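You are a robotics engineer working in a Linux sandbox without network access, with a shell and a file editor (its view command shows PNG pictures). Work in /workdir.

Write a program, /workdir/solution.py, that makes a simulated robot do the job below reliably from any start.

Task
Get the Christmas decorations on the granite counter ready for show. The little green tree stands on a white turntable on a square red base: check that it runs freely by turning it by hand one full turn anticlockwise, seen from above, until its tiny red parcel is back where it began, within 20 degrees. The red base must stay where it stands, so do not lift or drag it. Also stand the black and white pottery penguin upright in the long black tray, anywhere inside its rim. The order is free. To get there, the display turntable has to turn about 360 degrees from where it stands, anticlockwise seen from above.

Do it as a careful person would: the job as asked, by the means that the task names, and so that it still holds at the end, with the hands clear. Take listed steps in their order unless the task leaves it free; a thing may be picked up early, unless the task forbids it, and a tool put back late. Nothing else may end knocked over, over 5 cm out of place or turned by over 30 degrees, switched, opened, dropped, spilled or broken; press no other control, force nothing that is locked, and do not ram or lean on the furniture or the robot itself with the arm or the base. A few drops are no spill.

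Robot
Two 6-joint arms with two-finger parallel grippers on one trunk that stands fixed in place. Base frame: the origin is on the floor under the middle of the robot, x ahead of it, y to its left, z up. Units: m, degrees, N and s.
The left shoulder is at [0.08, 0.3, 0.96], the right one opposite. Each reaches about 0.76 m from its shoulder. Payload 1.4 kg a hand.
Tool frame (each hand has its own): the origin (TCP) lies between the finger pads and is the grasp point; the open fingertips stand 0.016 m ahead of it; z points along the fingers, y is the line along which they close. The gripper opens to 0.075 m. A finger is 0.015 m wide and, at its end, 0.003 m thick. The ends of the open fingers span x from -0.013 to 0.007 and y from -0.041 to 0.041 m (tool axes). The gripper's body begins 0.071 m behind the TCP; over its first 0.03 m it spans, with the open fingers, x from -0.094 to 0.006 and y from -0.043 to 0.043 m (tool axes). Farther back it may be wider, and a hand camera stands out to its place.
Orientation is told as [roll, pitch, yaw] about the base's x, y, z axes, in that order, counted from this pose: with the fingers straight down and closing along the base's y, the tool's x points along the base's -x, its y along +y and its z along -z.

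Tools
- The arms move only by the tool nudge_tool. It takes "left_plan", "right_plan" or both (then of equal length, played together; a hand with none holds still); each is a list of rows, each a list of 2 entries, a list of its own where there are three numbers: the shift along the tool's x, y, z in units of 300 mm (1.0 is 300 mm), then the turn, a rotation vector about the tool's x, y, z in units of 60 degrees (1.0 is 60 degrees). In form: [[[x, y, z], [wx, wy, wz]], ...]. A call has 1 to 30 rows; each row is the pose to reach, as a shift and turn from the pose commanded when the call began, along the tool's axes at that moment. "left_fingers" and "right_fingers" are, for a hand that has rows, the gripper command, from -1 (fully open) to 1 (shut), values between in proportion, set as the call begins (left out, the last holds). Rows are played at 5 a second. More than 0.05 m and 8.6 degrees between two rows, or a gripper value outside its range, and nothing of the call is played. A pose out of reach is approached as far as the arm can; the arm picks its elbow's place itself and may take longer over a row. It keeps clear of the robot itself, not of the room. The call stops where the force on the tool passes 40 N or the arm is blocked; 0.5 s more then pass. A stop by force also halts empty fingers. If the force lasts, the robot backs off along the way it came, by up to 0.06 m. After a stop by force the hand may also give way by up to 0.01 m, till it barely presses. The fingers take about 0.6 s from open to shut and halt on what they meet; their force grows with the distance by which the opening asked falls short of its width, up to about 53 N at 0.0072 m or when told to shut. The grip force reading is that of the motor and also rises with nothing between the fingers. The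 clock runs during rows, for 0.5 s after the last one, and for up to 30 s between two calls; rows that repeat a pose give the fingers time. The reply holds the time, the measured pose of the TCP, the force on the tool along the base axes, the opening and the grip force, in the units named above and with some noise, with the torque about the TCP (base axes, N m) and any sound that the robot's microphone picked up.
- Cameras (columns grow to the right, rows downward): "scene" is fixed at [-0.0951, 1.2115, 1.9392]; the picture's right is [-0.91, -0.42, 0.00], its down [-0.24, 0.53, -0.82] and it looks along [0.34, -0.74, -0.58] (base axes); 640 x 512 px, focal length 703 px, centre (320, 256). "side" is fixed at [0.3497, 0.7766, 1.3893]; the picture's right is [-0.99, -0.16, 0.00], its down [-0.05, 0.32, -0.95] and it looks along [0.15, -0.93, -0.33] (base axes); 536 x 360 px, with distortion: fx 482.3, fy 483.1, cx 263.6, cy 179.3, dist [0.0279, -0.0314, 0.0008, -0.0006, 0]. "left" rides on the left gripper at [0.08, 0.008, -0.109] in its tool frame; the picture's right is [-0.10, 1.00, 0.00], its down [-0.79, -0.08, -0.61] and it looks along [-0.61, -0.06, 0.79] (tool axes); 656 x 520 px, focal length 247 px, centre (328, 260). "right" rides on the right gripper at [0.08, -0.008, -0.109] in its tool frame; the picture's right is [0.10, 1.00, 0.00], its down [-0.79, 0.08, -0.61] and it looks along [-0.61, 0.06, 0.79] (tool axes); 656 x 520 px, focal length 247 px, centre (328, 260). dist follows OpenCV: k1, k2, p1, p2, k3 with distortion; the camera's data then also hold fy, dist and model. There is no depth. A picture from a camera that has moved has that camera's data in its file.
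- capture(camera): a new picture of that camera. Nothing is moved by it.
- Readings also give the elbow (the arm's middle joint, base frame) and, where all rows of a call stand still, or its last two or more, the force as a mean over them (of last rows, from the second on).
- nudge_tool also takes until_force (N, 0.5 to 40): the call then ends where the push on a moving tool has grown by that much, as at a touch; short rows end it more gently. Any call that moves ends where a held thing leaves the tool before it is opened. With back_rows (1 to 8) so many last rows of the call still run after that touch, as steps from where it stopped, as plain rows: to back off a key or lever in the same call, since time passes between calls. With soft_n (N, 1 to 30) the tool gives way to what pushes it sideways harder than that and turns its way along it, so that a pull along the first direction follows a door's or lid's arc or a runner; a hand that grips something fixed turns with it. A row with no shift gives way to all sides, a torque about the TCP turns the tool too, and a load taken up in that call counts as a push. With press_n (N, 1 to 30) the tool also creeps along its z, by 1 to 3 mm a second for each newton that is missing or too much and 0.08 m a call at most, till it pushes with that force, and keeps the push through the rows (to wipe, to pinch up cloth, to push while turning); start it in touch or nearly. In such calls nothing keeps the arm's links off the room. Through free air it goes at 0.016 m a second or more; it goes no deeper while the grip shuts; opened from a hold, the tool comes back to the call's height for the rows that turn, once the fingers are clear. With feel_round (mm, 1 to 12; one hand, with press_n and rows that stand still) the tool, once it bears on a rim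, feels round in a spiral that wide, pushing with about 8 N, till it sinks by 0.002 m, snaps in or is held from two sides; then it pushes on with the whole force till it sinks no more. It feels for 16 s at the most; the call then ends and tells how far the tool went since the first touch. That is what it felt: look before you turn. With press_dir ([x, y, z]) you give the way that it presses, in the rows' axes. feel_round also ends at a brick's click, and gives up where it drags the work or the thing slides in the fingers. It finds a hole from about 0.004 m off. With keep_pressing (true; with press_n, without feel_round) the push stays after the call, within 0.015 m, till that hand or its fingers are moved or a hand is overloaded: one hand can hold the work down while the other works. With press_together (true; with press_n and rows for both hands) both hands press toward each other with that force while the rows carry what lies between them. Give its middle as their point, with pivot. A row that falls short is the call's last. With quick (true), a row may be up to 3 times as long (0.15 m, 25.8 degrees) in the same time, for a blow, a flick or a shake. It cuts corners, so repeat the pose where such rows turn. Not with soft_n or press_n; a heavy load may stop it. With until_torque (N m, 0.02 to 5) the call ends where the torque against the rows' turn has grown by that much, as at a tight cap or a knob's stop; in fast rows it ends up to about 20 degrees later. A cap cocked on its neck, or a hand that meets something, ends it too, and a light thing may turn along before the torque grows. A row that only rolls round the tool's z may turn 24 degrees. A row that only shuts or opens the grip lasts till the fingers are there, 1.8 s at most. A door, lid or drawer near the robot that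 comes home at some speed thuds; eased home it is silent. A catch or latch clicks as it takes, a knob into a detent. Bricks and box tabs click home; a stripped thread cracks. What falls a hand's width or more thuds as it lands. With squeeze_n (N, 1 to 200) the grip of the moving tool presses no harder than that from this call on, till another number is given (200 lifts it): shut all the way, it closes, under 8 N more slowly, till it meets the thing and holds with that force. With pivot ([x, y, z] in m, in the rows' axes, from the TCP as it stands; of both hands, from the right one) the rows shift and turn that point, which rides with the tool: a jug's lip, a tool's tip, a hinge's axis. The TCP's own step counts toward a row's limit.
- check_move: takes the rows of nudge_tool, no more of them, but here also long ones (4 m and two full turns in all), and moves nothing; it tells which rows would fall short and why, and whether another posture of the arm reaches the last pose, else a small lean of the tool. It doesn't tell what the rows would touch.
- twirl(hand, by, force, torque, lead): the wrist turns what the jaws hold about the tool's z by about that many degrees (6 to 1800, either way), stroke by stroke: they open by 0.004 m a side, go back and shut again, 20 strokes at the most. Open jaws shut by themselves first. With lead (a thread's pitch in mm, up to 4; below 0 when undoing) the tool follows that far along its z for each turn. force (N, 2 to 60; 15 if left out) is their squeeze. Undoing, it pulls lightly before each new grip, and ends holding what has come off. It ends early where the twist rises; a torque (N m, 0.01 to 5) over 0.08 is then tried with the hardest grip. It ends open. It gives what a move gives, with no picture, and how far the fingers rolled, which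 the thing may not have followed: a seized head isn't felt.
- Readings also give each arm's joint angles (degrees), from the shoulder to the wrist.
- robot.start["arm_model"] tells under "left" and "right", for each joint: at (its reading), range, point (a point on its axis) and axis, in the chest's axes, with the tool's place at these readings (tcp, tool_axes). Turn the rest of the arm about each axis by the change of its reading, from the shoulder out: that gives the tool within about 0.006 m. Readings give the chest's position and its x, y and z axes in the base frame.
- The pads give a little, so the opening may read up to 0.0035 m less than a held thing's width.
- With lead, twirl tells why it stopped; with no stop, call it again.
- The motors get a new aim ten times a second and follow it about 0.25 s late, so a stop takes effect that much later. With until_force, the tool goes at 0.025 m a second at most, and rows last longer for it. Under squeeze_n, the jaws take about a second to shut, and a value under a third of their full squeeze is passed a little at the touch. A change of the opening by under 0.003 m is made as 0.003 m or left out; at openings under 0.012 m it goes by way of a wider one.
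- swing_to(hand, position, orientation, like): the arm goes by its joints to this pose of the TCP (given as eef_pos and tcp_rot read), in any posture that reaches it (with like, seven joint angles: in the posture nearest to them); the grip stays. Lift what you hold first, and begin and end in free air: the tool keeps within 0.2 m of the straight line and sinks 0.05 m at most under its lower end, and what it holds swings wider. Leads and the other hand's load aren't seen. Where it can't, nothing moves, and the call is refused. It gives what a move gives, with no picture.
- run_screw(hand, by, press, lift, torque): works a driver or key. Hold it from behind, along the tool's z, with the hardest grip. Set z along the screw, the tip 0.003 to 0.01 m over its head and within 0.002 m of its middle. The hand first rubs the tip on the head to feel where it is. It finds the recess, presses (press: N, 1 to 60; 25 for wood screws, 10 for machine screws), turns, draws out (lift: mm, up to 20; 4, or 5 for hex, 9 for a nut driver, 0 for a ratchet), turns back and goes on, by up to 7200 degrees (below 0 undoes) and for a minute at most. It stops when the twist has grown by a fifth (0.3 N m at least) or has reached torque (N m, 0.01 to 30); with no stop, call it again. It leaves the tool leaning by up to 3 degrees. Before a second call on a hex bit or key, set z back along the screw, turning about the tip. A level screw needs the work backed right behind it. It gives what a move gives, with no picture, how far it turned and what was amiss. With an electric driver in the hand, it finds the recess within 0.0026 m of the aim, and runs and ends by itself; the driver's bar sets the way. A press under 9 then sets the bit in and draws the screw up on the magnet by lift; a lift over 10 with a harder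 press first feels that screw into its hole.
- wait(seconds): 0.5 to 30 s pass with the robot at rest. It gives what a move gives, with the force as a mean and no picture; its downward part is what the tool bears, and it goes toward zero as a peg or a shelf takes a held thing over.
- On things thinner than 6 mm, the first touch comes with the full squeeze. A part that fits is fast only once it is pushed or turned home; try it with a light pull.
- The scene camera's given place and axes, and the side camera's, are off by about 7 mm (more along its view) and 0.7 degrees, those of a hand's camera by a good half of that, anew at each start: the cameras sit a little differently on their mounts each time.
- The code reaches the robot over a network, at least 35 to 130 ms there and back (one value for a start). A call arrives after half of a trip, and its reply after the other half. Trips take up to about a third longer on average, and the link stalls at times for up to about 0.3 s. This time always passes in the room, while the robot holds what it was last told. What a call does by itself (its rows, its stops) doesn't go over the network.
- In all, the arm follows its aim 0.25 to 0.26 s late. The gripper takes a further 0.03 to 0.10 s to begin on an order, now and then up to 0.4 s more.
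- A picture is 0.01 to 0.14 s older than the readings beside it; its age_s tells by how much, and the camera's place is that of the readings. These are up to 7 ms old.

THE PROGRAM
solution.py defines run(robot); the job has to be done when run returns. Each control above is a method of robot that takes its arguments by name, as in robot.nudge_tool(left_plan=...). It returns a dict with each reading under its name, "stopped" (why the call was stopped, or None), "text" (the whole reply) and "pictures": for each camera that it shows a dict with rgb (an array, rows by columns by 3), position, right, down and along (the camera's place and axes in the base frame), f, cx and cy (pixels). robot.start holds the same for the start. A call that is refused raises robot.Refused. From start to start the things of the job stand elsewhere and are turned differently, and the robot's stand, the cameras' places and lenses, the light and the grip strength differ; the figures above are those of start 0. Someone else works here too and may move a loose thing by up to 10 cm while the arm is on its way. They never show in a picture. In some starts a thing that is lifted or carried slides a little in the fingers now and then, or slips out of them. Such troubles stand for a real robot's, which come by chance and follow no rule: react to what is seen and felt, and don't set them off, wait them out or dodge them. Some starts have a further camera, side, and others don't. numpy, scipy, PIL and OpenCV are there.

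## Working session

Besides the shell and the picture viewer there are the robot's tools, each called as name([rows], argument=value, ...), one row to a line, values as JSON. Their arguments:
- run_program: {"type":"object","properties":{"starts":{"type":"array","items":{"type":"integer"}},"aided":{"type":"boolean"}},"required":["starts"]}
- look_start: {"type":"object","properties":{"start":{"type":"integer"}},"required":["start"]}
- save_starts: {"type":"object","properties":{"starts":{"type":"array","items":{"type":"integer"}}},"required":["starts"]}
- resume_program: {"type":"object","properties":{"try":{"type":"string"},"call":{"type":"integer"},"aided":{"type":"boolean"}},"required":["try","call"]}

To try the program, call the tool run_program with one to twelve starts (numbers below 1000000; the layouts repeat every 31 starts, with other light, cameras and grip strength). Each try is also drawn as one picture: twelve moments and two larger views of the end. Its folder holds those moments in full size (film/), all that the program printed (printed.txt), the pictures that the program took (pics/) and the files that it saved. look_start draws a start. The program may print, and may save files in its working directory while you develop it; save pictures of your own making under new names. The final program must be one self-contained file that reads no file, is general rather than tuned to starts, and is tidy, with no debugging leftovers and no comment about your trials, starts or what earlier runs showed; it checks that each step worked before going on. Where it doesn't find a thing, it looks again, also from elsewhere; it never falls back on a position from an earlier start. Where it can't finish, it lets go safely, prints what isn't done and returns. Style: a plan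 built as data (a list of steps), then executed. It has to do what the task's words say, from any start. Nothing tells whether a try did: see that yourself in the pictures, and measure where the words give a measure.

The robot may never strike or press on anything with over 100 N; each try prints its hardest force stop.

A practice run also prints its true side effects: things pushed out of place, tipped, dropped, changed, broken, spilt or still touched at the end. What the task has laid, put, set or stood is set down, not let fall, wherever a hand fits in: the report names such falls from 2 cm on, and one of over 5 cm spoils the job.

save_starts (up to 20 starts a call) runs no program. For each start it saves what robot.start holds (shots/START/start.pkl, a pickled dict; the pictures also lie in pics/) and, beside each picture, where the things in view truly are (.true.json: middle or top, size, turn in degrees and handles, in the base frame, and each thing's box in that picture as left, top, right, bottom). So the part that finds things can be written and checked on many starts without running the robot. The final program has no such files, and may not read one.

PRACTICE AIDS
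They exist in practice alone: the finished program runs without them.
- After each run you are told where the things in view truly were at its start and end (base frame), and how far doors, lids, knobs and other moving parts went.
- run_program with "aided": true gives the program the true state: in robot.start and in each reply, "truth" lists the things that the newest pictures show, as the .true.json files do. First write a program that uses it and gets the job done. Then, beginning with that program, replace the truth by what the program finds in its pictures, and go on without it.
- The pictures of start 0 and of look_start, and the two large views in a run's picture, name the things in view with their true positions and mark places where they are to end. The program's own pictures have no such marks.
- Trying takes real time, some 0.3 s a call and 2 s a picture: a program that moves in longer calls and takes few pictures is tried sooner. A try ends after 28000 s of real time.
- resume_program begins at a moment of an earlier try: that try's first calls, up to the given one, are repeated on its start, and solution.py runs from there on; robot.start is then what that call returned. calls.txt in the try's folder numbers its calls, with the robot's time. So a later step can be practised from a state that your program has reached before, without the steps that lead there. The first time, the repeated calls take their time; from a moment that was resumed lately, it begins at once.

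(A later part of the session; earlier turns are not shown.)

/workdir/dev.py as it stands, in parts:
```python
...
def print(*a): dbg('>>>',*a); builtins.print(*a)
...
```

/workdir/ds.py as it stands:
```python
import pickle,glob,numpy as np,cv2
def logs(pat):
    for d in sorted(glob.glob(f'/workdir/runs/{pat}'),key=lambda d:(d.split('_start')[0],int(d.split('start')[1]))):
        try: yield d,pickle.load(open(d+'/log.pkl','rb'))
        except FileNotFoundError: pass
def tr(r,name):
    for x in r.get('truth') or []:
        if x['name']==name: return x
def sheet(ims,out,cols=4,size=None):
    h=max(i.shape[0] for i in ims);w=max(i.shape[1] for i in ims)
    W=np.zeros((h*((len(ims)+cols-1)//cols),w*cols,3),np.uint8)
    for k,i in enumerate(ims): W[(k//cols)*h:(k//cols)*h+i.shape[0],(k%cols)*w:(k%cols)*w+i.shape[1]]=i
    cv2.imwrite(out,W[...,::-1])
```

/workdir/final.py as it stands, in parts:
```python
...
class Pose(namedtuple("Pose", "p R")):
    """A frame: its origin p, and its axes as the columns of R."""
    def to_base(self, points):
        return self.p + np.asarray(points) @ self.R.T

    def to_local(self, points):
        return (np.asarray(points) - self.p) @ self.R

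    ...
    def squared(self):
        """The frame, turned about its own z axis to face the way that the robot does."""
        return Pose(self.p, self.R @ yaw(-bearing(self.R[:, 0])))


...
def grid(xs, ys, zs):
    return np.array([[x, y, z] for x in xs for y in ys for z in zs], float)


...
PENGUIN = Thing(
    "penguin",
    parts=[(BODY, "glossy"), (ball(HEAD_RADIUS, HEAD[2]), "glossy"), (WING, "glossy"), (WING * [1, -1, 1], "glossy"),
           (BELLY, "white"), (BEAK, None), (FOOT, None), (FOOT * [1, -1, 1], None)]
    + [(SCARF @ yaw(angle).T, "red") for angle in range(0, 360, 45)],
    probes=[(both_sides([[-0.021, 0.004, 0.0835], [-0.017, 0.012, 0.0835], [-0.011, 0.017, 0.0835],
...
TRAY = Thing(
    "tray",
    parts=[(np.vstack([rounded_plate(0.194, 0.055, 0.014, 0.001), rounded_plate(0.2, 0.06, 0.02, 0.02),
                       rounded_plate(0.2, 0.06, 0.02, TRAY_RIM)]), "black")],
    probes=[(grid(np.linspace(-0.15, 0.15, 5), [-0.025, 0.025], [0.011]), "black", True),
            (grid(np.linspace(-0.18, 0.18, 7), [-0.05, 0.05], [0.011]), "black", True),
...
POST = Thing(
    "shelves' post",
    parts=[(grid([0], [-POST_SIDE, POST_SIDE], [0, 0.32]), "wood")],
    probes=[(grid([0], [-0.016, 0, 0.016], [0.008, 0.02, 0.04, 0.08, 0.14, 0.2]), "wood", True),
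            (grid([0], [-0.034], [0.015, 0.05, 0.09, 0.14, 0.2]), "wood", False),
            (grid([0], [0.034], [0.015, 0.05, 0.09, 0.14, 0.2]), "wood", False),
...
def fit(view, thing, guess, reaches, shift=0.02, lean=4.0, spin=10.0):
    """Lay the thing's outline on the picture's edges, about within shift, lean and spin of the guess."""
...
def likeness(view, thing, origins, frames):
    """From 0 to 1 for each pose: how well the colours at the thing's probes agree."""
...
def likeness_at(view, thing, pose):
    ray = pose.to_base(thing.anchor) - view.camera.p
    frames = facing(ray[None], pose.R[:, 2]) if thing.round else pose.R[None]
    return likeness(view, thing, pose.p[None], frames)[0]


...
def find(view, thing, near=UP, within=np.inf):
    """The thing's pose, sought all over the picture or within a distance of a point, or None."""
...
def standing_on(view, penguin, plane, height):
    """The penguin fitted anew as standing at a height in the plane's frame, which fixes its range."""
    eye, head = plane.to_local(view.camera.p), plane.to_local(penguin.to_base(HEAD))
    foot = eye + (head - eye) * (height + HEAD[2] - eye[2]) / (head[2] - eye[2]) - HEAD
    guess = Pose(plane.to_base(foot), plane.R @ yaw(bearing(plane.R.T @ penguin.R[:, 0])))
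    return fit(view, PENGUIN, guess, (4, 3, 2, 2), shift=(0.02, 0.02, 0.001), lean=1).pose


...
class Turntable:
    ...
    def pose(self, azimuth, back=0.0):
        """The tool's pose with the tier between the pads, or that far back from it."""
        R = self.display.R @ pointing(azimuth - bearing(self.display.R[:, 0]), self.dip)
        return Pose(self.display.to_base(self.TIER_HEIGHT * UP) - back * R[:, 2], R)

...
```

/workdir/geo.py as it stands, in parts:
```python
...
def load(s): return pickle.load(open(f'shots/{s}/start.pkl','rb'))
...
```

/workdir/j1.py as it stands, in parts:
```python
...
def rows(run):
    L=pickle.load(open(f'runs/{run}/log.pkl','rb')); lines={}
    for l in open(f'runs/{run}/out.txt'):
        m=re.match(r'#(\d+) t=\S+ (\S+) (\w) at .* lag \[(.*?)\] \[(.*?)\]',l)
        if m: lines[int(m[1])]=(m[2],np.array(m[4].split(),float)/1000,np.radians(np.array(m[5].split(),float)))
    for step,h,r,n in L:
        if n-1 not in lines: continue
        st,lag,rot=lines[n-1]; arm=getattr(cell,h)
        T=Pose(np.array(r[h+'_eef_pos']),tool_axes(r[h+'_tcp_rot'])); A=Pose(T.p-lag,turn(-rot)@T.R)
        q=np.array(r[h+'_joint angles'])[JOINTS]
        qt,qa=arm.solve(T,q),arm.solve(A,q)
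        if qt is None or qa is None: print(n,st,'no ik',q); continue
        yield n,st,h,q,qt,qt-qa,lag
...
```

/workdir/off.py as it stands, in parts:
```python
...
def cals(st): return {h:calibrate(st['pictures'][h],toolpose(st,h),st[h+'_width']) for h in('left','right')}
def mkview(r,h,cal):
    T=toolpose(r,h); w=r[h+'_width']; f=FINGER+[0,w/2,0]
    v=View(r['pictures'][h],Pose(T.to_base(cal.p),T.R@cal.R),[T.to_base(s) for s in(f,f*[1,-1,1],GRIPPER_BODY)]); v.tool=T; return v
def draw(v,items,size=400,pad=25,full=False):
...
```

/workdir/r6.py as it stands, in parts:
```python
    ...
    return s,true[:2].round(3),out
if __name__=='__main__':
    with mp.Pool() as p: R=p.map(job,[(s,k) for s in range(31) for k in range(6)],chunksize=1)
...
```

```bash
cd /workdir && cat src/f_penguin.py
```

```text
# ---------------------------------------------------------------- moving the penguin

# short: by how much the pads stop short of the head's middle; sides: how far from it each open finger is
Grasp = namedtuple("Grasp", "arm azimuth dip short sides")


def gap(thing, pose, middles, radii):
    """The least gap between some balls and the thing's blocks."""
    points, (low, high) = pose.to_local(middles)[..., None, :], np.transpose(thing.blocks, (1, 0, 2))
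    outside = np.maximum(low - points, points - high)
    return ((np.linalg.norm(np.maximum(outside, 0), axis=-1) + np.minimum(outside.max(-1), 0)).min(-1) - radii).min()


class Penguin:
    """Takes the penguin by its head, carries it low over the rim and sets it down in the tray."""

    WIDE = FULL_OPENING / 2             # clears the beak whichever way it points
    SIDES = [(WIDE, WIDE), (WIDE, 0.029), (0.029, WIDE), (WIDE, 0.024), (0.024, WIDE), (0.026, 0.026)]
    DIPS = [22, 19, 16, 13, 10, 7, 4, 1]
    SHORTS = [0.07, 0.042, 0.032, 0.026, 0.022, 0.019, 0.016, 0.013, 0.01, 0.007, 0.004, 0]
    SHORTEST_HOLD = 0.022               # a grasp that stops any shorter can't hold, but may be worth a closer look
    SQUEEZE = 30
    SHUT = 2 * HEAD_RADIUS - 0.004      # fingers that shut no farther can't flick a slipping head away
    HOVER = 0.037                       # how far above their hold the open fingers pass over the head
    CARRY_HEIGHT = TRAY_RIM + 0.012
    SAG = np.array([0, 1.25, 0.75, 2.65, 0, 0])     # by how much each joint gives under the penguin's weight

    def __init__(self, cell):
        self.cell = cell
        self.arm = self.grasp = None
        self.penguin = self.tray = None
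        self.neighbours = {}
        self.spot, self.failed = np.zeros(3), []    # the penguin's place by the tray, and the grasps that failed there
        self.origin = self.goal = self.in_hand = self.level_hand = None
        self.close_by = False

    # ---- choosing the grasp

    def fingers_round(self, grasp):
        """The tool's pose with the head between the open fingers; a level hand takes it a little higher."""
        R = self.penguin.squared().R @ pointing(grasp.azimuth, grasp.dip)
        head = PAD + [np.interp(grasp.dip, [7, 16], [0.007, 0]), np.subtract(*grasp.sides) / 2, grasp.short]
        return Pose(self.penguin.to_base(HEAD) - R @ head, R)

    def way_in(self, grasp):
        """The stages before the hold, as shifts from it: the hand comes in high, wide of its tight side, and then down."""
        wide = grasp.sides[1] - grasp.sides[0]
        stages = np.array([[-0.11, wide, 0.06], [-0.05, wide, self.HOVER], [0, wide, self.HOVER], [0, 0, self.HOVER]])
        return stages @ (self.penguin.squared().R @ yaw(grasp.azimuth)).T

    def place(self, grasp):
        """Where the way back from the grasp crosses the tray's middle line, but well clear of its ends."""
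        start, way = self.tray.to_local(self.penguin.p), heading(grasp.azimuth) @ self.tray.R
        return self.tray.to_base([np.clip(start[0] - start[1] * way[0] / way[1], -0.11, 0.11), 0, TRAY_FLOOR])

    def gaps(self, grasp):
        """By each obstacle: the room that the hand has on its way in and out, and the room that the penguin has."""
        obstacles = [(TRAY, self.tray)] + [(thing, self.tray.squared().carrying(pose)) for thing, pose in self.neighbours.values()]
        finger = FINGER_BALLS + [0, sum(grasp.sides) / 2, 0, 0]
        balls = np.vstack([finger, finger * [1, -1, 1, 1], BODY_BALLS])
        across = self.place(grasp) - self.penguin.p
        stages = [*self.way_in(grasp), np.zeros(3)]
        way_in = np.linspace(stages[:-1], stages[1:], 5).reshape(-1, 3)
        way_out = np.array([share * across + self.CARRY_HEIGHT * UP for share in np.linspace(0.2, 1, 5)] + [across])
        hand = self.fingers_round(grasp).to_base(balls[:, :3]) + np.vstack([way_in, way_out])[:, None]
        load = self.penguin.p + 0.04 * UP + way_out
        return [(gap(*obstacle, hand, balls[:, 3]), gap(*obstacle, load, 0.032)) for obstacle in obstacles]

    def in_reach(self, grasp):
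        pose = self.fingers_round(grasp)
        return grasp.arm.reaches(pose.shifted(max(0.005 - grasp.short, 0) * heading(grasp.arm.azimuth_to(pose.p))))

    def grasps_from(self, arm, azimuth, sides):
        """The deepest grasp within reach at each dip, down to a dip that takes in the whole head."""
        grasps = []
        for dip in self.DIPS:
            grasps += list(takewhile(self.in_reach, (Grasp(arm, azimuth, dip, short, sides) for short in self.SHORTS)))[-1:]
            if grasps and grasps[-1].short == 0:
                break
        return grasps

    def drawback(self, grasp):
        """Grows as a grasp gets tight for room, narrow, stretched, slanted, close to the beak or like one that failed."""
        pose = self.fingers_round(grasp)
        room = sum(2000 * max(0.01 - hand, 0) + 100 * max(0.03 - hand, 0) + 700 * max(-load, 0) for hand, load in self.gaps(grasp))
        narrow = 30000 * np.sum(np.subtract(self.WIDE, grasp.sides) ** 2)
        short = np.interp(grasp.short, [0, 0.013, self.SHORTEST_HOLD, self.SHORTS[0]], [0, 9, 35, 755])
        stretch = short - 0.2 * grasp.dip + 20 * np.linalg.norm(pose.p - grasp.arm.pivots[0])
        slant = 0.05 * abs(grasp.azimuth) + 0.05 * abs(grasp.azimuth - grasp.arm.azimuth_to(pose.p))
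        _, aside, ahead = (self.penguin.R @ (BEAK_TIP - HEAD)) @ pose.R
        beak = 200 * max(abs(aside) - HEAD_RADIUS, 0) + 400 * max(abs(aside) + 0.003 - grasp.sides[int(aside > 0)], 0)
        alike = [max(15 - abs(grasp.azimuth - other.azimuth) - 2 * abs(grasp.dip - other.dip), 0)
                 for other in self.failed if other.arm is grasp.arm]
        return room + narrow + stretch + slant + beak * (ahead + grasp.short < PAD_CORNER[2]) + sum(alike) + 6 * len(alike) ** 3

    def choose_grasp(self, arms, azimuths=range(-42, 43, 6), openings=SIDES):
        ways = [way for arm in arms for azimuth in azimuths for way in self.grasps_from(arm, azimuth, openings[0])]
        if not ways:
            raise Trouble("the penguin is out of reach")
        self.grasp = min((way._replace(sides=sides) for way in ways for sides in openings), key=self.drawback)
        self.arm = self.grasp.arm

    def take_in(self, view, penguin, tray):
        """Note where everything stands; a neighbour that this picture doesn't show keeps its place by the tray."""
        counter = tray.squared()
        self.tray, self.penguin = tray, standing_on(view, penguin, counter, 0)
        if np.linalg.norm(counter.to_local(self.penguin.p) - self.spot) > 0.04:
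            self.spot, self.failed = counter.to_local(self.penguin.p), []
        for thing, pose in ((DISPLAY, find(view, DISPLAY)), (POST, post_near(view, counter, self.penguin.p))):
            if pose is not None:
                self.neighbours[thing.name] = thing, counter.inverse().carrying(pose)

    # ---- steps

    def survey(self):
        """Look over the counter, then again from closer with the hand that will take the penguin."""
        arms = [self.cell.right, self.cell.left]
        view, poses = self.cell.seek([PENGUIN, TRAY], arms)
        self.take_in(view, *poses)
        self.choose_grasp(arms)
        middle = (self.tray.p + self.place(self.grasp)) / 2
        azimuth = 0.6 * self.arm.azimuth_to(middle)
        lookout = self.arm.within_reach(Pose(middle - 0.16 * heading(azimuth) + 0.22 * UP, pointing(azimuth, LOOKOUT_DIP)), 0.1)
        view, poses = self.cell.seek([PENGUIN, TRAY], [self.arm], first=[lookout])
        self.take_in(view, *poses)
        self.choose_grasp([self.arm])

    def approach(self):
        """Come up over the head in stages, keeping grasp and goal in step with where the readings put the penguin."""
        arm, first_seen, tray = self.arm, self.penguin, self.tray
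        self.close_by, self.origin = True, None
        stages = [(20, 0.055 if self.failed else 0.038, [-12, -6, 0, 6, 12]), (0, CLOSE, [0]), (0, 0.018, [0])]
        for stage, (least_dip, within, swerves) in enumerate(stages):
            grasp = self.grasp._replace(dip=max(self.grasp.dip, least_dip))
            arm.steer(self.fingers_round(grasp).shifted(self.way_in(grasp)[stage]), opening=sum(grasp.sides), pace=0.015)
            _, self.penguin = arm.look_at(PENGUIN, self.penguin, within)
            self.tray = self.penguin.squared().carrying(first_seen.squared().inverse().carrying(tray))
            self.choose_grasp([arm], np.add(grasp.azimuth, swerves), [grasp.sides])
        if self.grasp.short > self.SHORTEST_HOLD:
            raise Trouble(f"the penguin is out of the {arm.side} arm's reach")
        self.goal = tray.to_base(self.tray.to_local(self.place(self.grasp))) + (self.penguin.p - first_seen.p) * [0.7, 0.7, 1]

    def reach_head(self):
        """Lower the fingers round the head. Small steps stick and jump, so a miss is mended by coming down anew."""
        arm, aim = self.arm, self.fingers_round(self.grasp)
        wanted = aim.to_local(self.penguin.to_base(HEAD))
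        for tolerance in (0.005, 0.006, 0.007, 0.008):
            arm.steer(aim.shifted(self.way_in(self.grasp)[-1]), aim, pace=0.008)
            if np.linalg.norm(arm.within_reach(aim).p - arm.tool.p) > 0.016:
                raise Trouble("something holds the hand back")
            _, self.penguin = arm.look_at(PENGUIN, self.penguin, 0.015)
            head = arm.tool.to_local(self.penguin.to_base(HEAD))
            off_pads = np.linalg.norm(np.maximum(head - PAD_CORNER, 0)[::2])
            if np.all(np.abs(head - wanted) < tolerance) and off_pads < 0.0095:
                self.origin = self.penguin.p
                return
            aim = aim.shifted(arm.tool.R @ (head - wanted))
        raise Trouble("can't get the fingers round the penguin's head")

    def grip(self):
        arm = self.arm
        self.in_hand, self.level_hand = arm.tool.inverse().carrying(self.penguin), arm.tool.R
        arm.set_fingers(self.SHUT, squeeze_n=self.SQUEEZE)
        self.look_at_load()

    def lift(self):
        self.bring_foot(self.origin + self.CARRY_HEIGHT * UP, aside=0.04, below=0.006, pace=0.01)

    def carry(self):
        """Cross the rim in one even move."""
        self.bring_foot(np.r_[self.goal[:2], self.origin[2] + self.CARRY_HEIGHT], aside=0.014, below=0.02, pace=0.022)

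    def set_down(self):
        """Lower the penguin till the hand sinks no more, and let the tray take its whole weight."""
        self.arm.steer(self.hand_for(self.goal), sag=self.SAG, pace=0.006)
        self.lower()
        self.look_at_load()
        if self.penguin.p[2] - self.goal[2] > 0.011:
            raise Trouble("the penguin doesn't come to rest where it should")

    def let_go(self):
        arm = self.arm
        if self.in_hand is not None:
            arm.set_fingers(max(sum(self.grasp.sides), arm.opening + 0.012))
            self.in_hand = None
        above = arm.tool.shifted(self.HOVER * UP)
        arm.steer(above, above.shifted(0.02 * UP - 0.06 * heading(self.grasp.azimuth)), pace=0.012)
        self.close_by = False

    def check_tray(self):
        view, (penguin, tray) = self.cell.seek([PENGUIN, TRAY], [self.arm])
        place = tray.to_local(standing_on(view, penguin, tray, TRAY_FLOOR).p)
        if np.any(np.abs(place[:2]) > TRAY_INSIDE - 0.02):
            raise Trouble("the penguin is not inside the rim")
        print(f"The penguin stands in the tray, {1000 * abs(place[1]):.0f} mm from its middle line.")

    def withdraw(self):
        """Put a penguin that is still held back where it stood, or else straight down, and take the hands away."""
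        if self.close_by and self.origin is None:
            self.failed.append(self.grasp)
        if self.holding():
            self.goal = self.origin
            if not attempt([self.carry]):
                self.goal = np.r_[self.penguin.p[:2], self.origin[2]]
        if self.holding():
            attempt([self.set_down])
        if self.close_by:
            self.let_go()
        self.cell.park_all()

    # ---- the penguin in the hand

    def holding(self):
        return self.in_hand is not None and self.arm.opening > self.SHUT + 0.002

    def look_at_load(self):
        """Find how the penguin hangs in the fingers; if the picture doesn't tell, it hangs as before."""
        if not self.holding():
            raise Trouble("the penguin is not in the fingers")
        tool = self.arm.tool
        expected = tool.carrying(self.in_hand)
        self.penguin = follow(self.arm.look(), PENGUIN, expected, shift=(0.003, 0.003, 0.006), lean=2) or expected
        self.in_hand = tool.inverse().carrying(self.penguin)

    def hand_for(self, foot):
        """The tool's pose that puts the penguin's foot there, with the hand turned as when it took hold."""
        return self.arm.within_reach(Pose(foot - self.level_hand @ self.in_hand.p, self.level_hand))

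    def bring_foot(self, foot, aside, below, pace):
        """Move the penguin till its foot is seen there, or no farther aside or below than given."""
        miss = np.zeros(3)
        for _ in range(3):
            goal = self.hand_for(foot)
            self.arm.steer(goal.shifted(-miss), sag=self.SAG, pace=pace)
            miss += self.arm.tool.p - goal.p
            self.look_at_load()
            error = self.penguin.p - foot
            if np.all(np.abs(error[:2]) < aside) and -below < error[2] < 0.025:
                return
        raise Trouble("can't bring the penguin to where it has to go")

    def lower(self):
        arm, stalls = self.arm, 0
        for _ in range(20):
            height = arm.tool.p[2]
            arm.move(arm.aim.shifted(-0.005 * UP))
            stalls = stalls + 1 if height - arm.tool.p[2] < 0.0015 else 0
            if stalls == 2:
                break
        arm.move(arm.within_reach(arm.tool))
```

```bash
cd /workdir && cat src/g_plan.py dev.py x3.py x7.py x9.py off.py lg.sh
```

```text
# ---------------------------------------------------------------- the plan

Job = namedtuple("Job", "goal steps back_off tries")


def make_plan(cell):
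    turntable, penguin = Turntable(cell), Penguin(cell)
    return [
        Job("turn the turntable one full turn anticlockwise",
            steps=[turntable.find_display, turntable.reach_tree, turntable.turn_round, turntable.check_base],
            back_off=turntable.withdraw, tries=6),
        Job("stand the penguin in the tray",
            steps=[penguin.survey, penguin.approach, penguin.reach_head, penguin.grip, penguin.lift,
                   penguin.carry, penguin.set_down, penguin.let_go, penguin.check_tray],
            back_off=penguin.withdraw, tries=8),
    ]


def attempt(steps):
    for step in steps:
        try:
            step()
        except Trouble as trouble:
            print(f"{step.__name__.replace('_', ' ').capitalize()}: {trouble}.")
            return False
    return True


def run(robot):
    undone = make_plan(Cell(robot))
    hands_clear = True
    for job in list(undone):
        for _ in range(job.tries):
            if hands_clear and job in undone:
                if attempt(job.steps):
                    undone.remove(job)
                hands_clear = attempt([job.back_off]) or attempt([job.back_off])
    for job in undone:
        print(f"Not done: {job.goal}.")


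# ---- development logging (not part of the final program)
import pickle, builtins, traceback
np.set_printoptions(precision=4,suppress=True,linewidth=200)
_f=open('out.txt','w'); _LOG=[]; _TRUTH={}
def dbg(*a): builtins.print(*a,file=_f,flush=True)
def print(*a): dbg('>>>',*a); builtins.print(*a)
def _step():
    return '/'.join(f.name for f in traceback.extract_stack() if f.name in dir(Turntable)+dir(Penguin)+dir(Cell) and not f.name.startswith('_'))
class _Proxy:
    def __init__(s,r): s._r=r; s.start=r.start; s.Refused=r.Refused; s.n=0
    def __getattr__(s,k):
        def call(**kw):
            r=getattr(s._r,k)(**kw); s.n+=1; s.last=r
            for t in r.get('truth') or []: _TRUTH[t['name']]=t
            return r
        return call
_play=Arm.play
def _logplay(self,poses,options):
    try: _play(self,poses,options)
    finally:
        r=self.cell.readings; h=self.side; T=self.tool; A=poses[-1]
        dbg(f"#{self.cell.robot.n} t={r['t']} {_step()} {h[0]} at {T.p} dip {np.degrees(np.arcsin(-T.R[2,2])):.0f} az {bearing(T.R[:,2]):.0f} lag {((T.p-A.p)*1000).round(1)} {np.degrees(turn_between(A.R,T.R)).round(1)} F {r[h+'_wrist_force']} w {r[h+'_width']} g {r[h+'_grasp_force']} el {r[h+'_joint angles'][3]}",r['stopped'] or '',*[l for l in r['text'].split('\n') if 'sound' in l or 'heard' in l])
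Arm.play=_logplay
_look=Arm.look
def _loglook(self):
    v=_look(self); v.arm=self
    _LOG.append((_step(),self.side,dict(self.cell.readings,**self.cell.robot.last),self.cell.robot.n)); return v
Arm.look=_loglook
def _logged(fn,name):
    def g(view,thing,*a,**k):
        p=fn(view,thing,*a,**k); T=_TRUTH.get({'tree display':'turning tree display','penguin':'pottery penguin','tray':'long black tray'}.get(thing.name),{})
        s=f"    {name} {thing.name}: "
        if p is None: s+='NONE'
        else:
            s+=f"{p.p} tilt {np.degrees(np.arccos(p.R[2,2])):.0f} q {fit(view,thing,p,(2,)).quality:.2f} l {likeness_at(view,thing,p):.2f}"
            if thing is PENGUIN: s+=f" yaw {wrap(bearing(p.R[:,0])+90):.0f} head in tool {((view.arm.tool.to_local(p.to_base(HEAD)))*1000).round(1)}"
            if thing is DISPLAY: s+=f" tier in tool {((view.arm.tool.to_local(p.to_base([0,0,.1276])))*1000).round(1)}"
        dbg(s,'| true',T.get('centre'),T.get('yaw'),T.get('tilt')); return p
    return g
find=_logged(find,'find'); follow=_logged(follow,'follow')
_measure=Turntable.measure
def _logmeasure(self,*a):
    _measure(self,*a); dbg(f"    TURNED {self.turned:.1f} true",_TRUTH.get('display turntable',{}).get('now'),'base',_TRUTH.get('turning tree display',{}).get('centre'),_TRUTH.get('turning tree display',{}).get('tilt'))
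Turntable.measure=_logmeasure
_move=Arm.move
_run=run
def run(robot):
    pickle.dump(robot.start,open('start.pkl','wb'))
    try: _run(_Proxy(robot))
    finally: pickle.dump(_LOG,open('log.pkl','wb'))
_choose=Penguin.choose_grasp
def _logchoose(self,*a):
    _choose(self,*a); g=self.grasp; P=self.neighbours.get(POST.name)
    dbg(f"    GRASP {self.arm.side} az {g.azimuth:.0f} dip {g.dip} short {g.short} gaps {(1000*np.array(self.gaps(g))).round().T.ravel()} sides {g.sides} penguin {self.penguin.p} yaw {bearing(self.penguin.R[:,0])+90:.0f} place {self.place(g)} post",P and (self.tray.squared().carrying(P[1]).p-self.penguin.p).round(3))
Penguin.choose_grasp=_logchoose


_plan=make_plan
def make_plan(cell): return [_plan(cell)[1]._replace(tries=3)]


_plan=make_plan
def make_plan(cell): return [_plan(cell)[0]._replace(tries=2)]


_plan=make_plan
def make_plan(cell): return [_plan(cell)[1]._replace(tries=3)]
_Cell=Cell
def _resumed(robot):
    import glob
    want=np.array(robot.start['left_eef_pos']+robot.start['right_eef_pos']); t=robot.start['t']
    d=[f for f in open('/workdir/resume_from.txt').read().split() if f"t={t} " in open(f'/workdir/runs/{f}/out.txt').read()][0]
    class R: pass
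    r=R(); r.start=pickle.load(open(f"/workdir/shots/{d.split('start')[1]}/start.pkl",'rb')); cell=_Cell(r); cell.robot=robot; cell.readings=robot.start
    for a in (cell.left,cell.right): a.aim=a.tool
    pickle.dump(r.start,open('start.pkl','wb'))
    return cell
_run0=_run
def _run(robot):
    global Cell
    cell=_resumed(robot); plan=make_plan(cell); job=plan[0]
    for _ in range(job.tries):
        ok=attempt(job.steps); attempt([job.back_off])
        if ok: break
import sys,time
from ds import *
exec(''.join(open(f'/workdir/src/{n}.py').read() for n in('a_geometry','b_things','c_vision')))
np.set_printoptions(precision=4,suppress=True,linewidth=170)
def toolpose(r,h): return Pose(np.array(r[h+'_eef_pos']),tool_axes(r[h+'_tcp_rot']))
def cals(st): return {h:calibrate(st['pictures'][h],toolpose(st,h),st[h+'_width']) for h in('left','right')}
def mkview(r,h,cal):
    T=toolpose(r,h); w=r[h+'_width']; f=FINGER+[0,w/2,0]
    v=View(r['pictures'][h],Pose(T.to_base(cal.p),T.R@cal.R),[T.to_base(s) for s in(f,f*[1,-1,1],GRIPPER_BODY)]); v.tool=T; return v
def draw(v,items,size=400,pad=25,full=False):
    U=[v.project(p.to_base(s)) for th,p in items if p is not None for _,s,_ in outline(v,th,p)]
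    U=np.vstack(U) if U else np.array([[0,0],[656,520.]])
    c=(U.min(0)+U.max(0))/2; h=(U.max(0)-U.min(0)).max()/2+pad
    if full: c=np.array([328,260]);h=328
    k=size/2/h
    im=cv2.warpAffine(v.rgb,np.array([[k,0,size/2-k*c[0]],[0,k,size/2-k*c[1]]]),(size,size),flags=cv2.INTER_LINEAR)
    im=(255*(np.clip(im,0,255)/255)**.7).astype(np.uint8)
    for u in U: cv2.circle(im,tuple(np.round((u-c)*k+size/2).astype(int)),1 if k>1.5 else 0,(0,255,255),-1)
    return np.ascontiguousarray(im[::-1,::-1])
NAMES={'tree display':'turning tree display','penguin':'pottery penguin','tray':'long black tray'}
cut -c1-${2:-235} runs/$1/out.txt | grep -v "bring \|park\|find tray\|post:\|tree display"
```

```bash
cd /workdir && ls runs | tail -30 && sh lg.sh 037_start181 220 | head -60
```

```text
026_start23
026_start9
027_start6
028_start21
029_start21
030_start26
031_start2
032_start2
033_start2
034_start26
035_start67
035_start69
035_start70
035_start72
035_start75
035_start79
035_start83
035_start87
035_start88
035_start92
036_start10
036_start16
036_start67
036_start7
036_start75
036_start88
037_start119
037_start150
037_start181
037_start88
    find penguin: [ 0.7722 -0.0162  0.9604] tilt 1 q 1.00 l 0.66 yaw -148 head in tool [-219.1   72.2  364.1] | true [0.738, -0.011, 0.994] -157.0 0
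    GRASP right az 12 dip 1 short 0.013 gaps [ -5. 235.   8. 254.] sides (0.0375, 0.0375) penguin [ 0.7665 -0.0195  0.9624] yaw 210 place [ 0.6088 -0.0531  0.9621] post None
    find penguin: [ 0.761  -0.0156  0.9617] tilt 1 q 0.91 l 0.87 yaw -154 head in tool [-111.1  -29.3  311.7] | true [0.738, -0.011, 0.994] -157.0 0
    GRASP right az 12 dip 4 short 0.013 gaps [  3. 237.   8. 259.] sides (0.029, 0.0375) penguin [ 0.7383 -0.0252  0.9681] yaw 203 place [ 0.5815 -0.0576  0.9808] post None
#6 t=30.6 approach r at [ 0.6214 -0.0246  1.1392] dip 21 az 11 lag [-2.3  3.4  5.7] [ 0.7 -0.3  0.5] F [1.3, 1.8, 2.0] w 0.067 g 0.1 el 31.1 
    find penguin: [ 0.749  -0.0126  0.9573] tilt 3 q 0.95 l 0.82 yaw -157 head in tool [ 31.3 -10.1 144.2] | true [0.738, -0.011, 0.994] -157.0 0
    GRASP right az 6 dip 7 short 0.013 gaps [ 11. 231.   8. 250.] sides (0.029, 0.0375) penguin [ 0.749  -0.0126  0.9573] yaw 203 place [ 0.5945 -0.0288  0.9559] post None
#8 t=39.2 approach r at [ 0.6786 -0.008   1.0908] dip 5 az 6 lag [-1.2  0.1  6.6] [ 0.5 -0.5  0.1] F [0.7, 0.1, 0.6] w 0.067 g 0.1 el 56.1 
    follow penguin: [ 0.7358 -0.0059  0.9553] tilt 3 q 0.92 l 0.28 yaw -158 head in tool [30.2 -6.7 56. ] | true [0.738, -0.011, 0.994] -157.0 0
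    GRASP right az 6 dip 10 short 0.013 gaps [ 16. 231.   8. 249.] sides (0.029, 0.0375) penguin [ 0.7358 -0.0059  0.9553] yaw 202 place [ 0.5813 -0.0221  0.9549] post None
#10 t=43.1 approach r at [ 0.7011 -0.0065  1.0984] dip 8 az 6 lag [-2.2 -0.3  8.1] [-0.1 -0.9 -0.2] F [-8.2, -4.3, -3.1] w 0.067 g 0.2 el 31.4 
    follow penguin: [ 0.7384 -0.0063  0.9548] tilt 3 q 0.94 l 0.33 yaw -159 head in tool [38.1 -7.5 37.9] | true [0.738, -0.011, 0.994] -157.0 0
    GRASP right az 6 dip 10 short 0.013 gaps [ 16. 231.   8. 249.] sides (0.029, 0.0375) penguin [ 0.7384 -0.0063  0.9548] yaw 201 place [ 0.5839 -0.0226  0.9534] post None
#12 t=47.0 reach_head r at [ 0.717  -0.0003  1.0597] dip 7 az 7 lag [-4.7  5.8 14.9] [ 0.8 -1.   0.9] F [-5.4, -3.1, 0.5] w 0.0667 g 0.0 el 32.7 
    follow penguin: [ 0.736  -0.0063  0.9531] tilt 4 q 0.86 l 0.51 yaw -159 head in tool [  4.2 -10.8  12.1] | true [0.738, -0.011, 0.994] -157.0 0
#14 t=52.6 reach_head r at [ 0.7144 -0.0019  1.0542] dip 7 az 8 lag [-5.8 10.9 11.8] [ 1.  -0.9  1.6] F [-5.6, -1.0, 0.7] w 0.0667 g 0.0 el 39.2 
    follow penguin: [ 0.7364 -0.007   0.9532] tilt 5 q 0.88 l 0.47 yaw -159 head in tool [ -1.6 -10.8  13.5] | true [0.738, -0.011, 0.994] -157.0 0
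#16 t=58.0 reach_head r at [ 0.713  -0.0035  1.0787] dip 5 az 9 lag [-6.1 16.8 17.4] [ 1.8 -1.7  2.5] F [2.1, 4.0, 3.5] w 0.0667 g 0.1 el 39.1 
>>> Reach head: something holds the hand back.
#17 t=63.2 withdraw/let_go r at [ 0.6535 -0.0111  1.1313] dip 6 az 9 lag [  3.1  -0.9 -10. ] [-0.7  1.   0.3] F [4.0, 2.1, 1.6] w 0.067 g 0.1 el 58.2 
    find penguin: [ 0.8044 -0.005   0.955 ] tilt 2 q 0.85 l 0.86 yaw -157 head in tool [-232.1   75.5  393.3] | true [0.738, -0.011, 0.994] -157.0 0
    GRASP left az -24 dip 1 short 0.022 gaps [ -1. 138.   9.   8. 178.  16.] sides (0.0375, 0.029) penguin [ 0.7665 -0.0201  0.9631] yaw 207 place [0.6121 0.0486 0.9608] post [-0.004 -0.056  0.   ]
    find penguin: [ 0.7396 -0.0042  0.9066] tilt 5 q 0.87 l 0.77 yaw -158 head in tool [-67.7   4.3 340.1] | true [0.738, -0.011, 0.994] -157.0 0
    GRASP left az -36 dip 13 short 0.01 gaps [ 12.  96.   5.   8. 150.  23.] sides (0.0375, 0.0375) penguin [ 0.7291 -0.0029  0.9156] yaw 199 place [0.5906 0.0976 0.9212] post [-0.007 -0.053 -0.002]
#26 t=102.8 approach l at [0.6278 0.0652 1.0716] dip 22 az -36 lag [-3.8  1.5  5.3] [-0.3  0.   0.1] F [-2.2, 0.3, 1.0] w 0.0749 g 0.0 el 67.5 
    find penguin: [ 0.7475 -0.0083  0.9164] tilt 3 q 0.93 l 0.60 yaw -157 head in tool [ -2.6   8.8 155.6] | true [0.738, -0.011, 0.994] -157.0 0
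    GRASP left az -30 dip 4 short 0.016 gaps [  5. 119.   7.   8. 170.  21.] sides (0.0375, 0.0375) penguin [ 0.7475 -0.0083  0.9164] yaw 203 place [0.6084 0.0717 0.9285] post [-0.007 -0.053 -0.002]
#28 t=109.2 approach l at [0.6959 0.018  1.0657] dip 7 az -30 lag [-1.8  2.   4.2] [ 0.3 -0.2 -0.3] F [-6.6, 3.8, -1.2] w 0.0749 g 0.0 el 58.6 
    follow penguin: [ 0.7485 -0.0088  0.9197] tilt 3 q 0.88 l 0.42 yaw -157 head in tool [37.7 -0.1 68.5] | true [0.738, -0.011, 0.994] -157.0 0
    GRASP left az -30 dip 4 short 0.016 gaps [  5. 119.   7.   8. 170.  20.] sides (0.0375, 0.0375) penguin [ 0.7485 -0.0088  0.9197] yaw 203 place [0.6093 0.0713 0.9305] post [-0.007 -0.053 -0.002]
#30 t=113.3 approach l at [ 0.7272 -0.0002  1.064 ] dip 7 az -30 lag [-0.6  2.9  7.6] [-0.2 -0.7 -0.4] F [-4.3, 1.3, 0.4] w 0.0749 g 0.2 el 31.7 
    follow penguin: [ 0.75   -0.0092  0.9224] tilt 3 q 0.85 l 0.39 yaw -157 head in tool [37.3  0.5 33.3] | true [0.738, -0.011, 0.994] -157.0 0
    GRASP left az -30 dip 4 short 0.016 gaps [  5. 119.   7.   8. 170.  20.] sides (0.0375, 0.0375) penguin [ 0.75   -0.0092  0.9224] yaw 203 place [0.6108 0.0709 0.933 ] post [-0.007 -0.053 -0.002]
#32 t=117.2 reach_head l at [ 0.739  -0.0052  1.0339] dip 6 az -30 lag [-1.4  0.8  7.3] [-0.2 -0.2 -0.1] F [-3.0, 1.6, 0.5] w 0.0749 g 0.1 el 30.3 
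    follow penguin: [ 0.7512 -0.0103  0.9236] tilt 3 q 0.77 l 0.80 yaw -158 head in tool [ 7.8 -1.  19.2] | true [0.738, -0.011, 0.994] -157.0 0
#34 t=120.7 grip l at [ 0.7408 -0.0059  1.0313] dip 6 az -30 lag [0.4 0.1 4.7] [-0.2 -0.4 -0.1] F [-3.8, 0.4, -0.3] w 0.0409 g 28.1 el 29.6 
    follow penguin: [ 0.7523 -0.0095  0.9239] tilt 3 q 0.72 l 0.70 yaw -158 head in tool [ 5.1 -0.  17.7] | true [0.738, -0.011, 0.995] -157.0 0
#36 t=124.2 lift/bring_foot l at [ 0.7285 -0.0011  1.0502] dip 8 az -30 lag [  1.6  -0.1 -49.3] [ 2.4  5.6 -0.1] F [3.8, -0.4, -3.5] w 0.0409 g 28.5 el 31.9 
    follow penguin: [ 0.7364 -0.0035  0.9423] tilt 5 q 0.76 l 0.83 yaw -158 head in tool [ 5.2 -0.  17.9] | true [0.726, -0.006, 1.011] -157.0 2
#38 t=127.2 lift/bring_foot l at [0.723  0.0016 1.0797] dip 6 az -30 lag [  2.1   0.2 -47.1] [ 2.4  5.8 -0. ] F [2.2, -0.6, -2.2] w 0.0409 g 28.1 el 29.8 
    follow penguin: [ 0.7339 -0.0016  0.972 ] tilt 4 q 0.76 l 0.87 yaw -158 head in tool [ 5.2 -0.3 17.8] | true [0.721, -0.004, 1.041] -157.0 1
#40 t=132.8 carry/bring_foot l at [0.5895 0.077  1.0633] dip 7 az -30 lag [ -1.8  -0.9 -35.6] [1.8 5.8 0.3] F [2.5, -1.4, -3.7] w 0.0409 g 27.8 el 103.3 
    follow penguin: [0.5999 0.0736 0.9555] tilt 4 q 0.77 l 0.81 yaw -158 head in tool [ 5.3 -0.3 17.9] | true [0.589, 0.069, 1.028] -157.0 1
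#42 t=136.9 set_down l at [0.5907 0.0771 1.0337] dip 7 az -30 lag [ -4.8   1.  -18.6] [ 1.3  4.1 -0. ] F [-2.1, 0.0, 0.7] w 0.0409 g 28.3 el 107.1 
#43 t=138.7 set_down/lower l at [0.5913 0.0765 1.0331] dip 6 az -30 lag [ -4.2   0.4 -14.2] [ 1.   3.3 -0.1] F [-0.4, -0.8, 0.9] w 0.0409 g 27.6 el 107.7 
#44 t=140.5 set_down/lower l at [0.5925 0.0761 1.0327] dip 5 az -30 lag [-3.  -0.  -9.6] [ 0.8  2.6 -0.1] F [-0.3, -0.3, 0.8] w 0.0409 g 27.7 el 108.0 
#45 t=142.2 set_down/lower l at [0.592  0.0757 1.0322] dip 5 az -30 lag [-0.5 -0.4 -0.5] [-0.1 -0.2 -0.1] F [-0.1, 0.0, 0.3] w 0.0409 g 27.4 el 108.2 
    follow penguin: [0.6034 0.0721 0.9248] tilt 3 q 0.73 l 0.67 yaw -158 head in tool [ 5.3 -0.2 17.7] | true [0.592, 0.068, 0.999] -157.0 0
#47 t=144.6 let_go l at [0.592  0.0755 1.0321] dip 5 az -30 lag [-0.5 -0.6 -0.6] [-0.1 -0.2 -0.1] F [-0.4, 0.4, -0.6] w 0.0749 g 0.1 el 108.2 
#48 t=148.4 let_go l at [0.5392 0.1058 1.0885] dip 5 az -30 lag [ 3.2 -1.7  0.7] [-0.3 -0.2 -0. ] F [3.0, -2.4, -0.6] w 0.0749 g 0.0 el 115.3 
    find penguin: [0.5885 0.0709 0.9068] tilt 5 q 0.92 l 0.74 yaw -159 head in tool [ -44.7 -151.1  268.5] | true [0.593, 0.068, 0.998] -157.0 0
>>> The penguin stands in the tray, 7 mm from its middle line.
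```

```bash
cd /workdir && cat > p1.py <<'E'
from off import *
import pickle,glob,os
def go(run,show=False):
    st=pickle.load(open(f'runs/{run}/start.pkl','rb')); L=pickle.load(open(f'runs/{run}/log.pkl','rb')); cal=cals(st); ims=[]
    for step,h,r,n in L:
        if not step.startswith('survey'): continue
        v=mkview(r,h,cal[h]); pe,tr=find(v,PENGUIN),find(v,TRAY)
        if pe is None or tr is None: continue
        counter=tr.squared(); pe=standing_on(v,pe,counter,0)
        steps=np.arange(-0.15,0.15,0.005)
        feet=counter.to_base(counter.to_local(pe.p)*[1,1,0]+grid(steps,steps,[0]))
        sc=likeness(v,POST,feet,np.broadcast_to(counter.R,(len(feet),3,3)))
        g=Pose(feet[np.argmax(sc)],counter.R)
        ss=[fit(v,POST,g,w+(9,6,4,3,2,2),shift=(0.02,0.02,0.001),lean=2,spin=1) for w in((),(20,14))]
        print(run,n,h,'best',round(sc.max(),2),(g.p-pe.p).round(3),[(round(s.quality,2),round(likeness_at(v,POST,s.pose),2),(s.pose.p-pe.p).round(3)) for s in ss])
        ims.append(draw(v,[(POST,max(ss,key=lambda s:s.quality).pose)],520,full=True))
        ims.append(np.repeat((255*cv2.resize(v.colours['wood'],(520,412))).astype(np.uint8)[::-1,::-1,None],3,2))
        ims[-1]=np.pad(ims[-1],((54,54),(0,0),(0,0)))
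        if len(ims)>=4: break
    return ims
if __name__=='__main__':
    rows=[np.hstack(go(r)) for r in sys.argv[1:]]
    cv2.imwrite('pics/p1.png',np.vstack(rows)[...,::-1])
E
python p1.py 037_start181 035_start79
```

```text
037_start181 3 right best 0.48 [-0.05 -0.07 -0.  ] [(np.float64(0.61), np.float64(0.47), array([-0.046, -0.069, -0.   ])), (np.float64(0.67), np.float64(0.47), array([-0.046, -0.069, -0.001]))]
037_start181 5 right best 0.49 [-0.065 -0.07   0.009] [(np.float64(0.53), np.float64(0.45), array([-0.06 , -0.061,  0.008])), (np.float64(0.52), np.float64(0.45), array([-0.06 , -0.061,  0.008]))]
035_start79 54 right best 0.29 [ 0.03   0.02  -0.001] [(np.float64(0.52), np.float64(0.18), array([ 0.028,  0.   , -0.001])), (np.float64(0.49), np.float64(0.18), array([ 0.028,  0.   , -0.001]))]
035_start79 56 right best 0.29 [ 0.015  0.03  -0.001] [(np.float64(0.22), np.float64(0.13), array([ 0.02 ,  0.036, -0.001])), (np.float64(0.51), np.float64(0.13), array([ 0.021, -0.004, -0.001]))]
```

View /workdir/pics/p1.png

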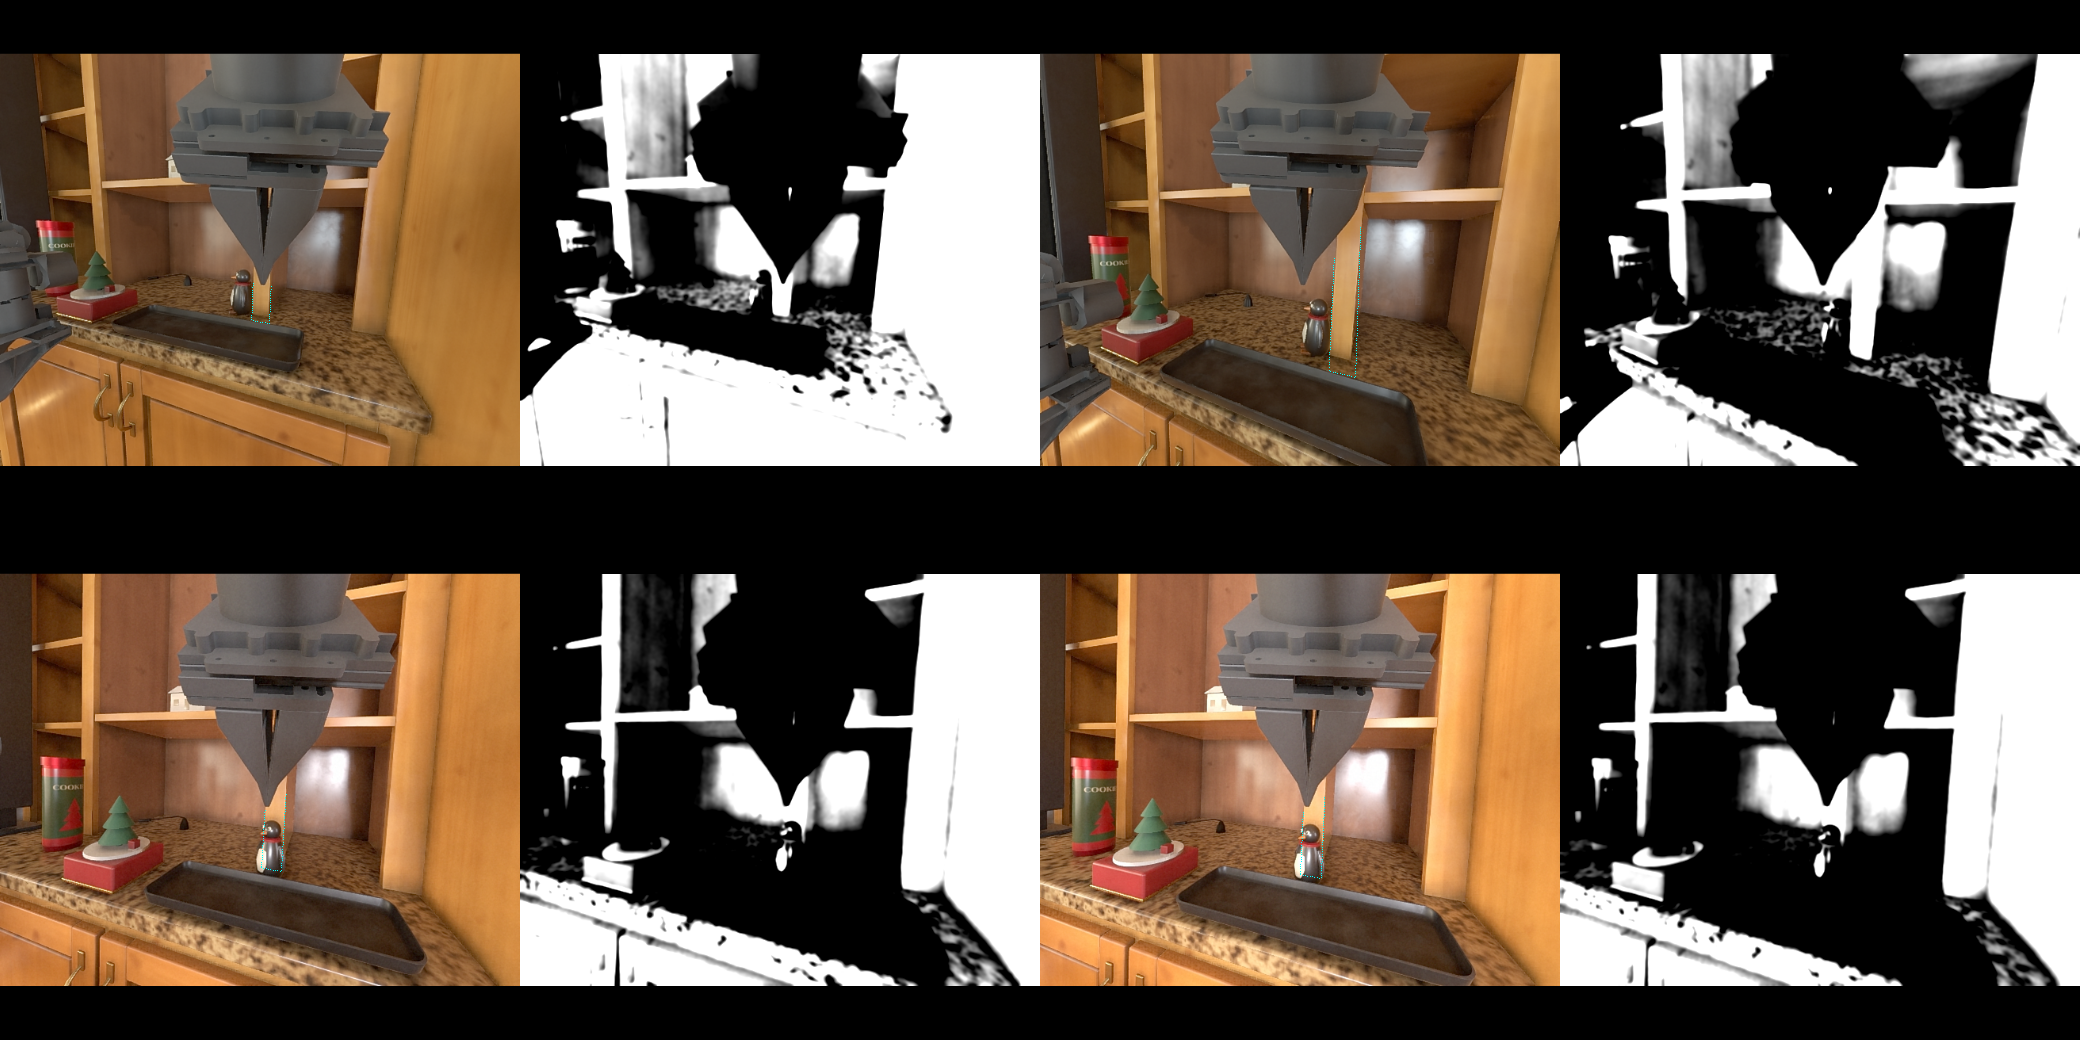

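```bash
cd /workdir && cat > p2.py <<'E'
from off import *
import pickle
run=sys.argv[1]; want=int(sys.argv[2])
st=pickle.load(open(f'runs/{run}/start.pkl','rb')); L=pickle.load(open(f'runs/{run}/log.pkl','rb')); cal=cals(st)
step,h,r,n=[l for l in L if l[3]==want][0]
v=mkview(r,h,cal[h]); pe,tr=find(v,PENGUIN),find(v,TRAY)
print(pe.p,tr.p,np.degrees(np.arccos(tr.R[2,2])),tr.R[:,2],pe.R[:,2],fit(v,TRAY,tr,(2,)).quality)
counter=tr.squared(); pe=standing_on(v,pe,counter,0)
steps=np.arange(-0.15,0.15,0.005)
feet=counter.to_base(counter.to_local(pe.p)*[1,1,0]+grid(steps,steps,[0]))
fr=np.broadcast_to(counter.R,(len(feet),3,3))
sc=likeness(v,POST,feet,fr).reshape(60,60)
ims=[]
for i in range(14,34,2):
    j=np.argmax(sc[i]); k=i*60+j
    parts=[likeness(v,POST._replace(probes=[POST.probes[0]]*(q>0)+[POST.probes[q]]),feet[k:k+1],fr[:1])[0] for q in range(4)]
    g=Pose(feet[k],counter.R); s=fit(v,POST,g,(6,4,3,2,2),shift=(0.02,0.02,0.001),lean=2,spin=1)
    print(round(steps[i],3),round(steps[j],3),round(sc[i,j],2),np.round(np.array(parts)/[1,*[parts[0]]*3],2),round(s.quality,2),(s.pose.p-pe.p).round(3))
    if i in(18,24,28): ims.append(draw(v,[(POST,g),(TRAY,tr),(PENGUIN,pe)],650))
cv2.imwrite('pics/p2.png',np.hstack(ims)[...,::-1])
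E
python p2.py 037_start181 5; python p2.py 037_start181 3;python p2.py 037_start181 5 >/dev/null
```

```text
[ 0.761  -0.0156  0.9617] [0.5927 0.0145 0.9702] 5.268291745942476 [0.0348 0.085  0.9958] [-0.014   0.0031  0.9999] 0.5966386554621849
-0.08 -0.065 0.43 [0.65 0.86 0.77 1.  ] 0.52 [-0.061 -0.061  0.008]
-0.07 -0.07 0.48 [0.65 0.88 0.83 1.  ] 0.53 [-0.061 -0.061  0.008]
-0.06 -0.07 0.47 [0.65 0.87 0.83 1.  ] 0.53 [-0.06  -0.061  0.008]
-0.05 -0.065 0.46 [0.65 0.87 0.81 1.  ] 0.54 [-0.059 -0.061  0.007]
-0.04 -0.065 0.36 [0.69 0.86 0.83 0.72] 0.99 [-0.003 -0.049  0.007]
-0.03 -0.06 0.37 [0.79 0.76 0.81 0.76] 0.99 [-0.002 -0.049  0.006]
-0.02 -0.065 0.32 [0.75 0.82 0.75 0.7 ] 0.99 [-0.002 -0.049  0.006]
-0.01 -0.06 0.41 [0.89 0.77 0.83 0.72] 0.99 [-0.001 -0.048  0.005]
0.0 -0.06 0.47 [0.87 0.77 0.83 0.85] 0.99 [ 0.    -0.048  0.005]
0.01 -0.055 0.48 [1.   0.63 0.82 0.93] 1.0 [ 0.001 -0.048  0.004]
[ 0.7722 -0.0162  0.9604] [0.6103 0.0009 0.9571] 2.138003695757281 [-0.0309  0.0208  0.9993] [0.0056 0.0134 0.9999] 0.9281767955801105
-0.08 -0.08 0.36 [0.51 0.84 0.84 1.  ] 0.47 [-0.083 -0.081 -0.001]
-0.07 -0.08 0.3 [0.45 0.8  0.84 1.  ] 0.69 [-0.046 -0.068 -0.001]
-0.06 -0.075 0.38 [0.58 0.78 0.84 1.  ] 0.69 [-0.046 -0.069 -0.001]
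-0.05 -0.07 0.48 [0.68 0.84 0.84 1.  ] 0.69 [-0.046 -0.069 -0.001]
-0.04 -0.07 0.45 [0.64 0.84 0.84 1.  ] 0.61 [-0.047 -0.069 -0.   ]
-0.03 -0.065 0.41 [0.66 0.83 0.84 0.89] 1.0 [-0.004 -0.056  0.   ]
-0.02 -0.06 0.38 [0.76 0.81 0.84 0.74] 1.0 [-0.004 -0.056  0.001]
-0.01 -0.06 0.37 [0.69 0.8  0.83 0.8 ] 1.0 [-0.004 -0.056  0.001]
0.0 -0.055 0.31 [0.69 0.77 0.84 0.69] 1.0 [-0.004 -0.056  0.001]
0.01 -0.05 0.19 [0.65 0.72 0.84 0.48] 0.97 [-0.004 -0.056  0.001]
```

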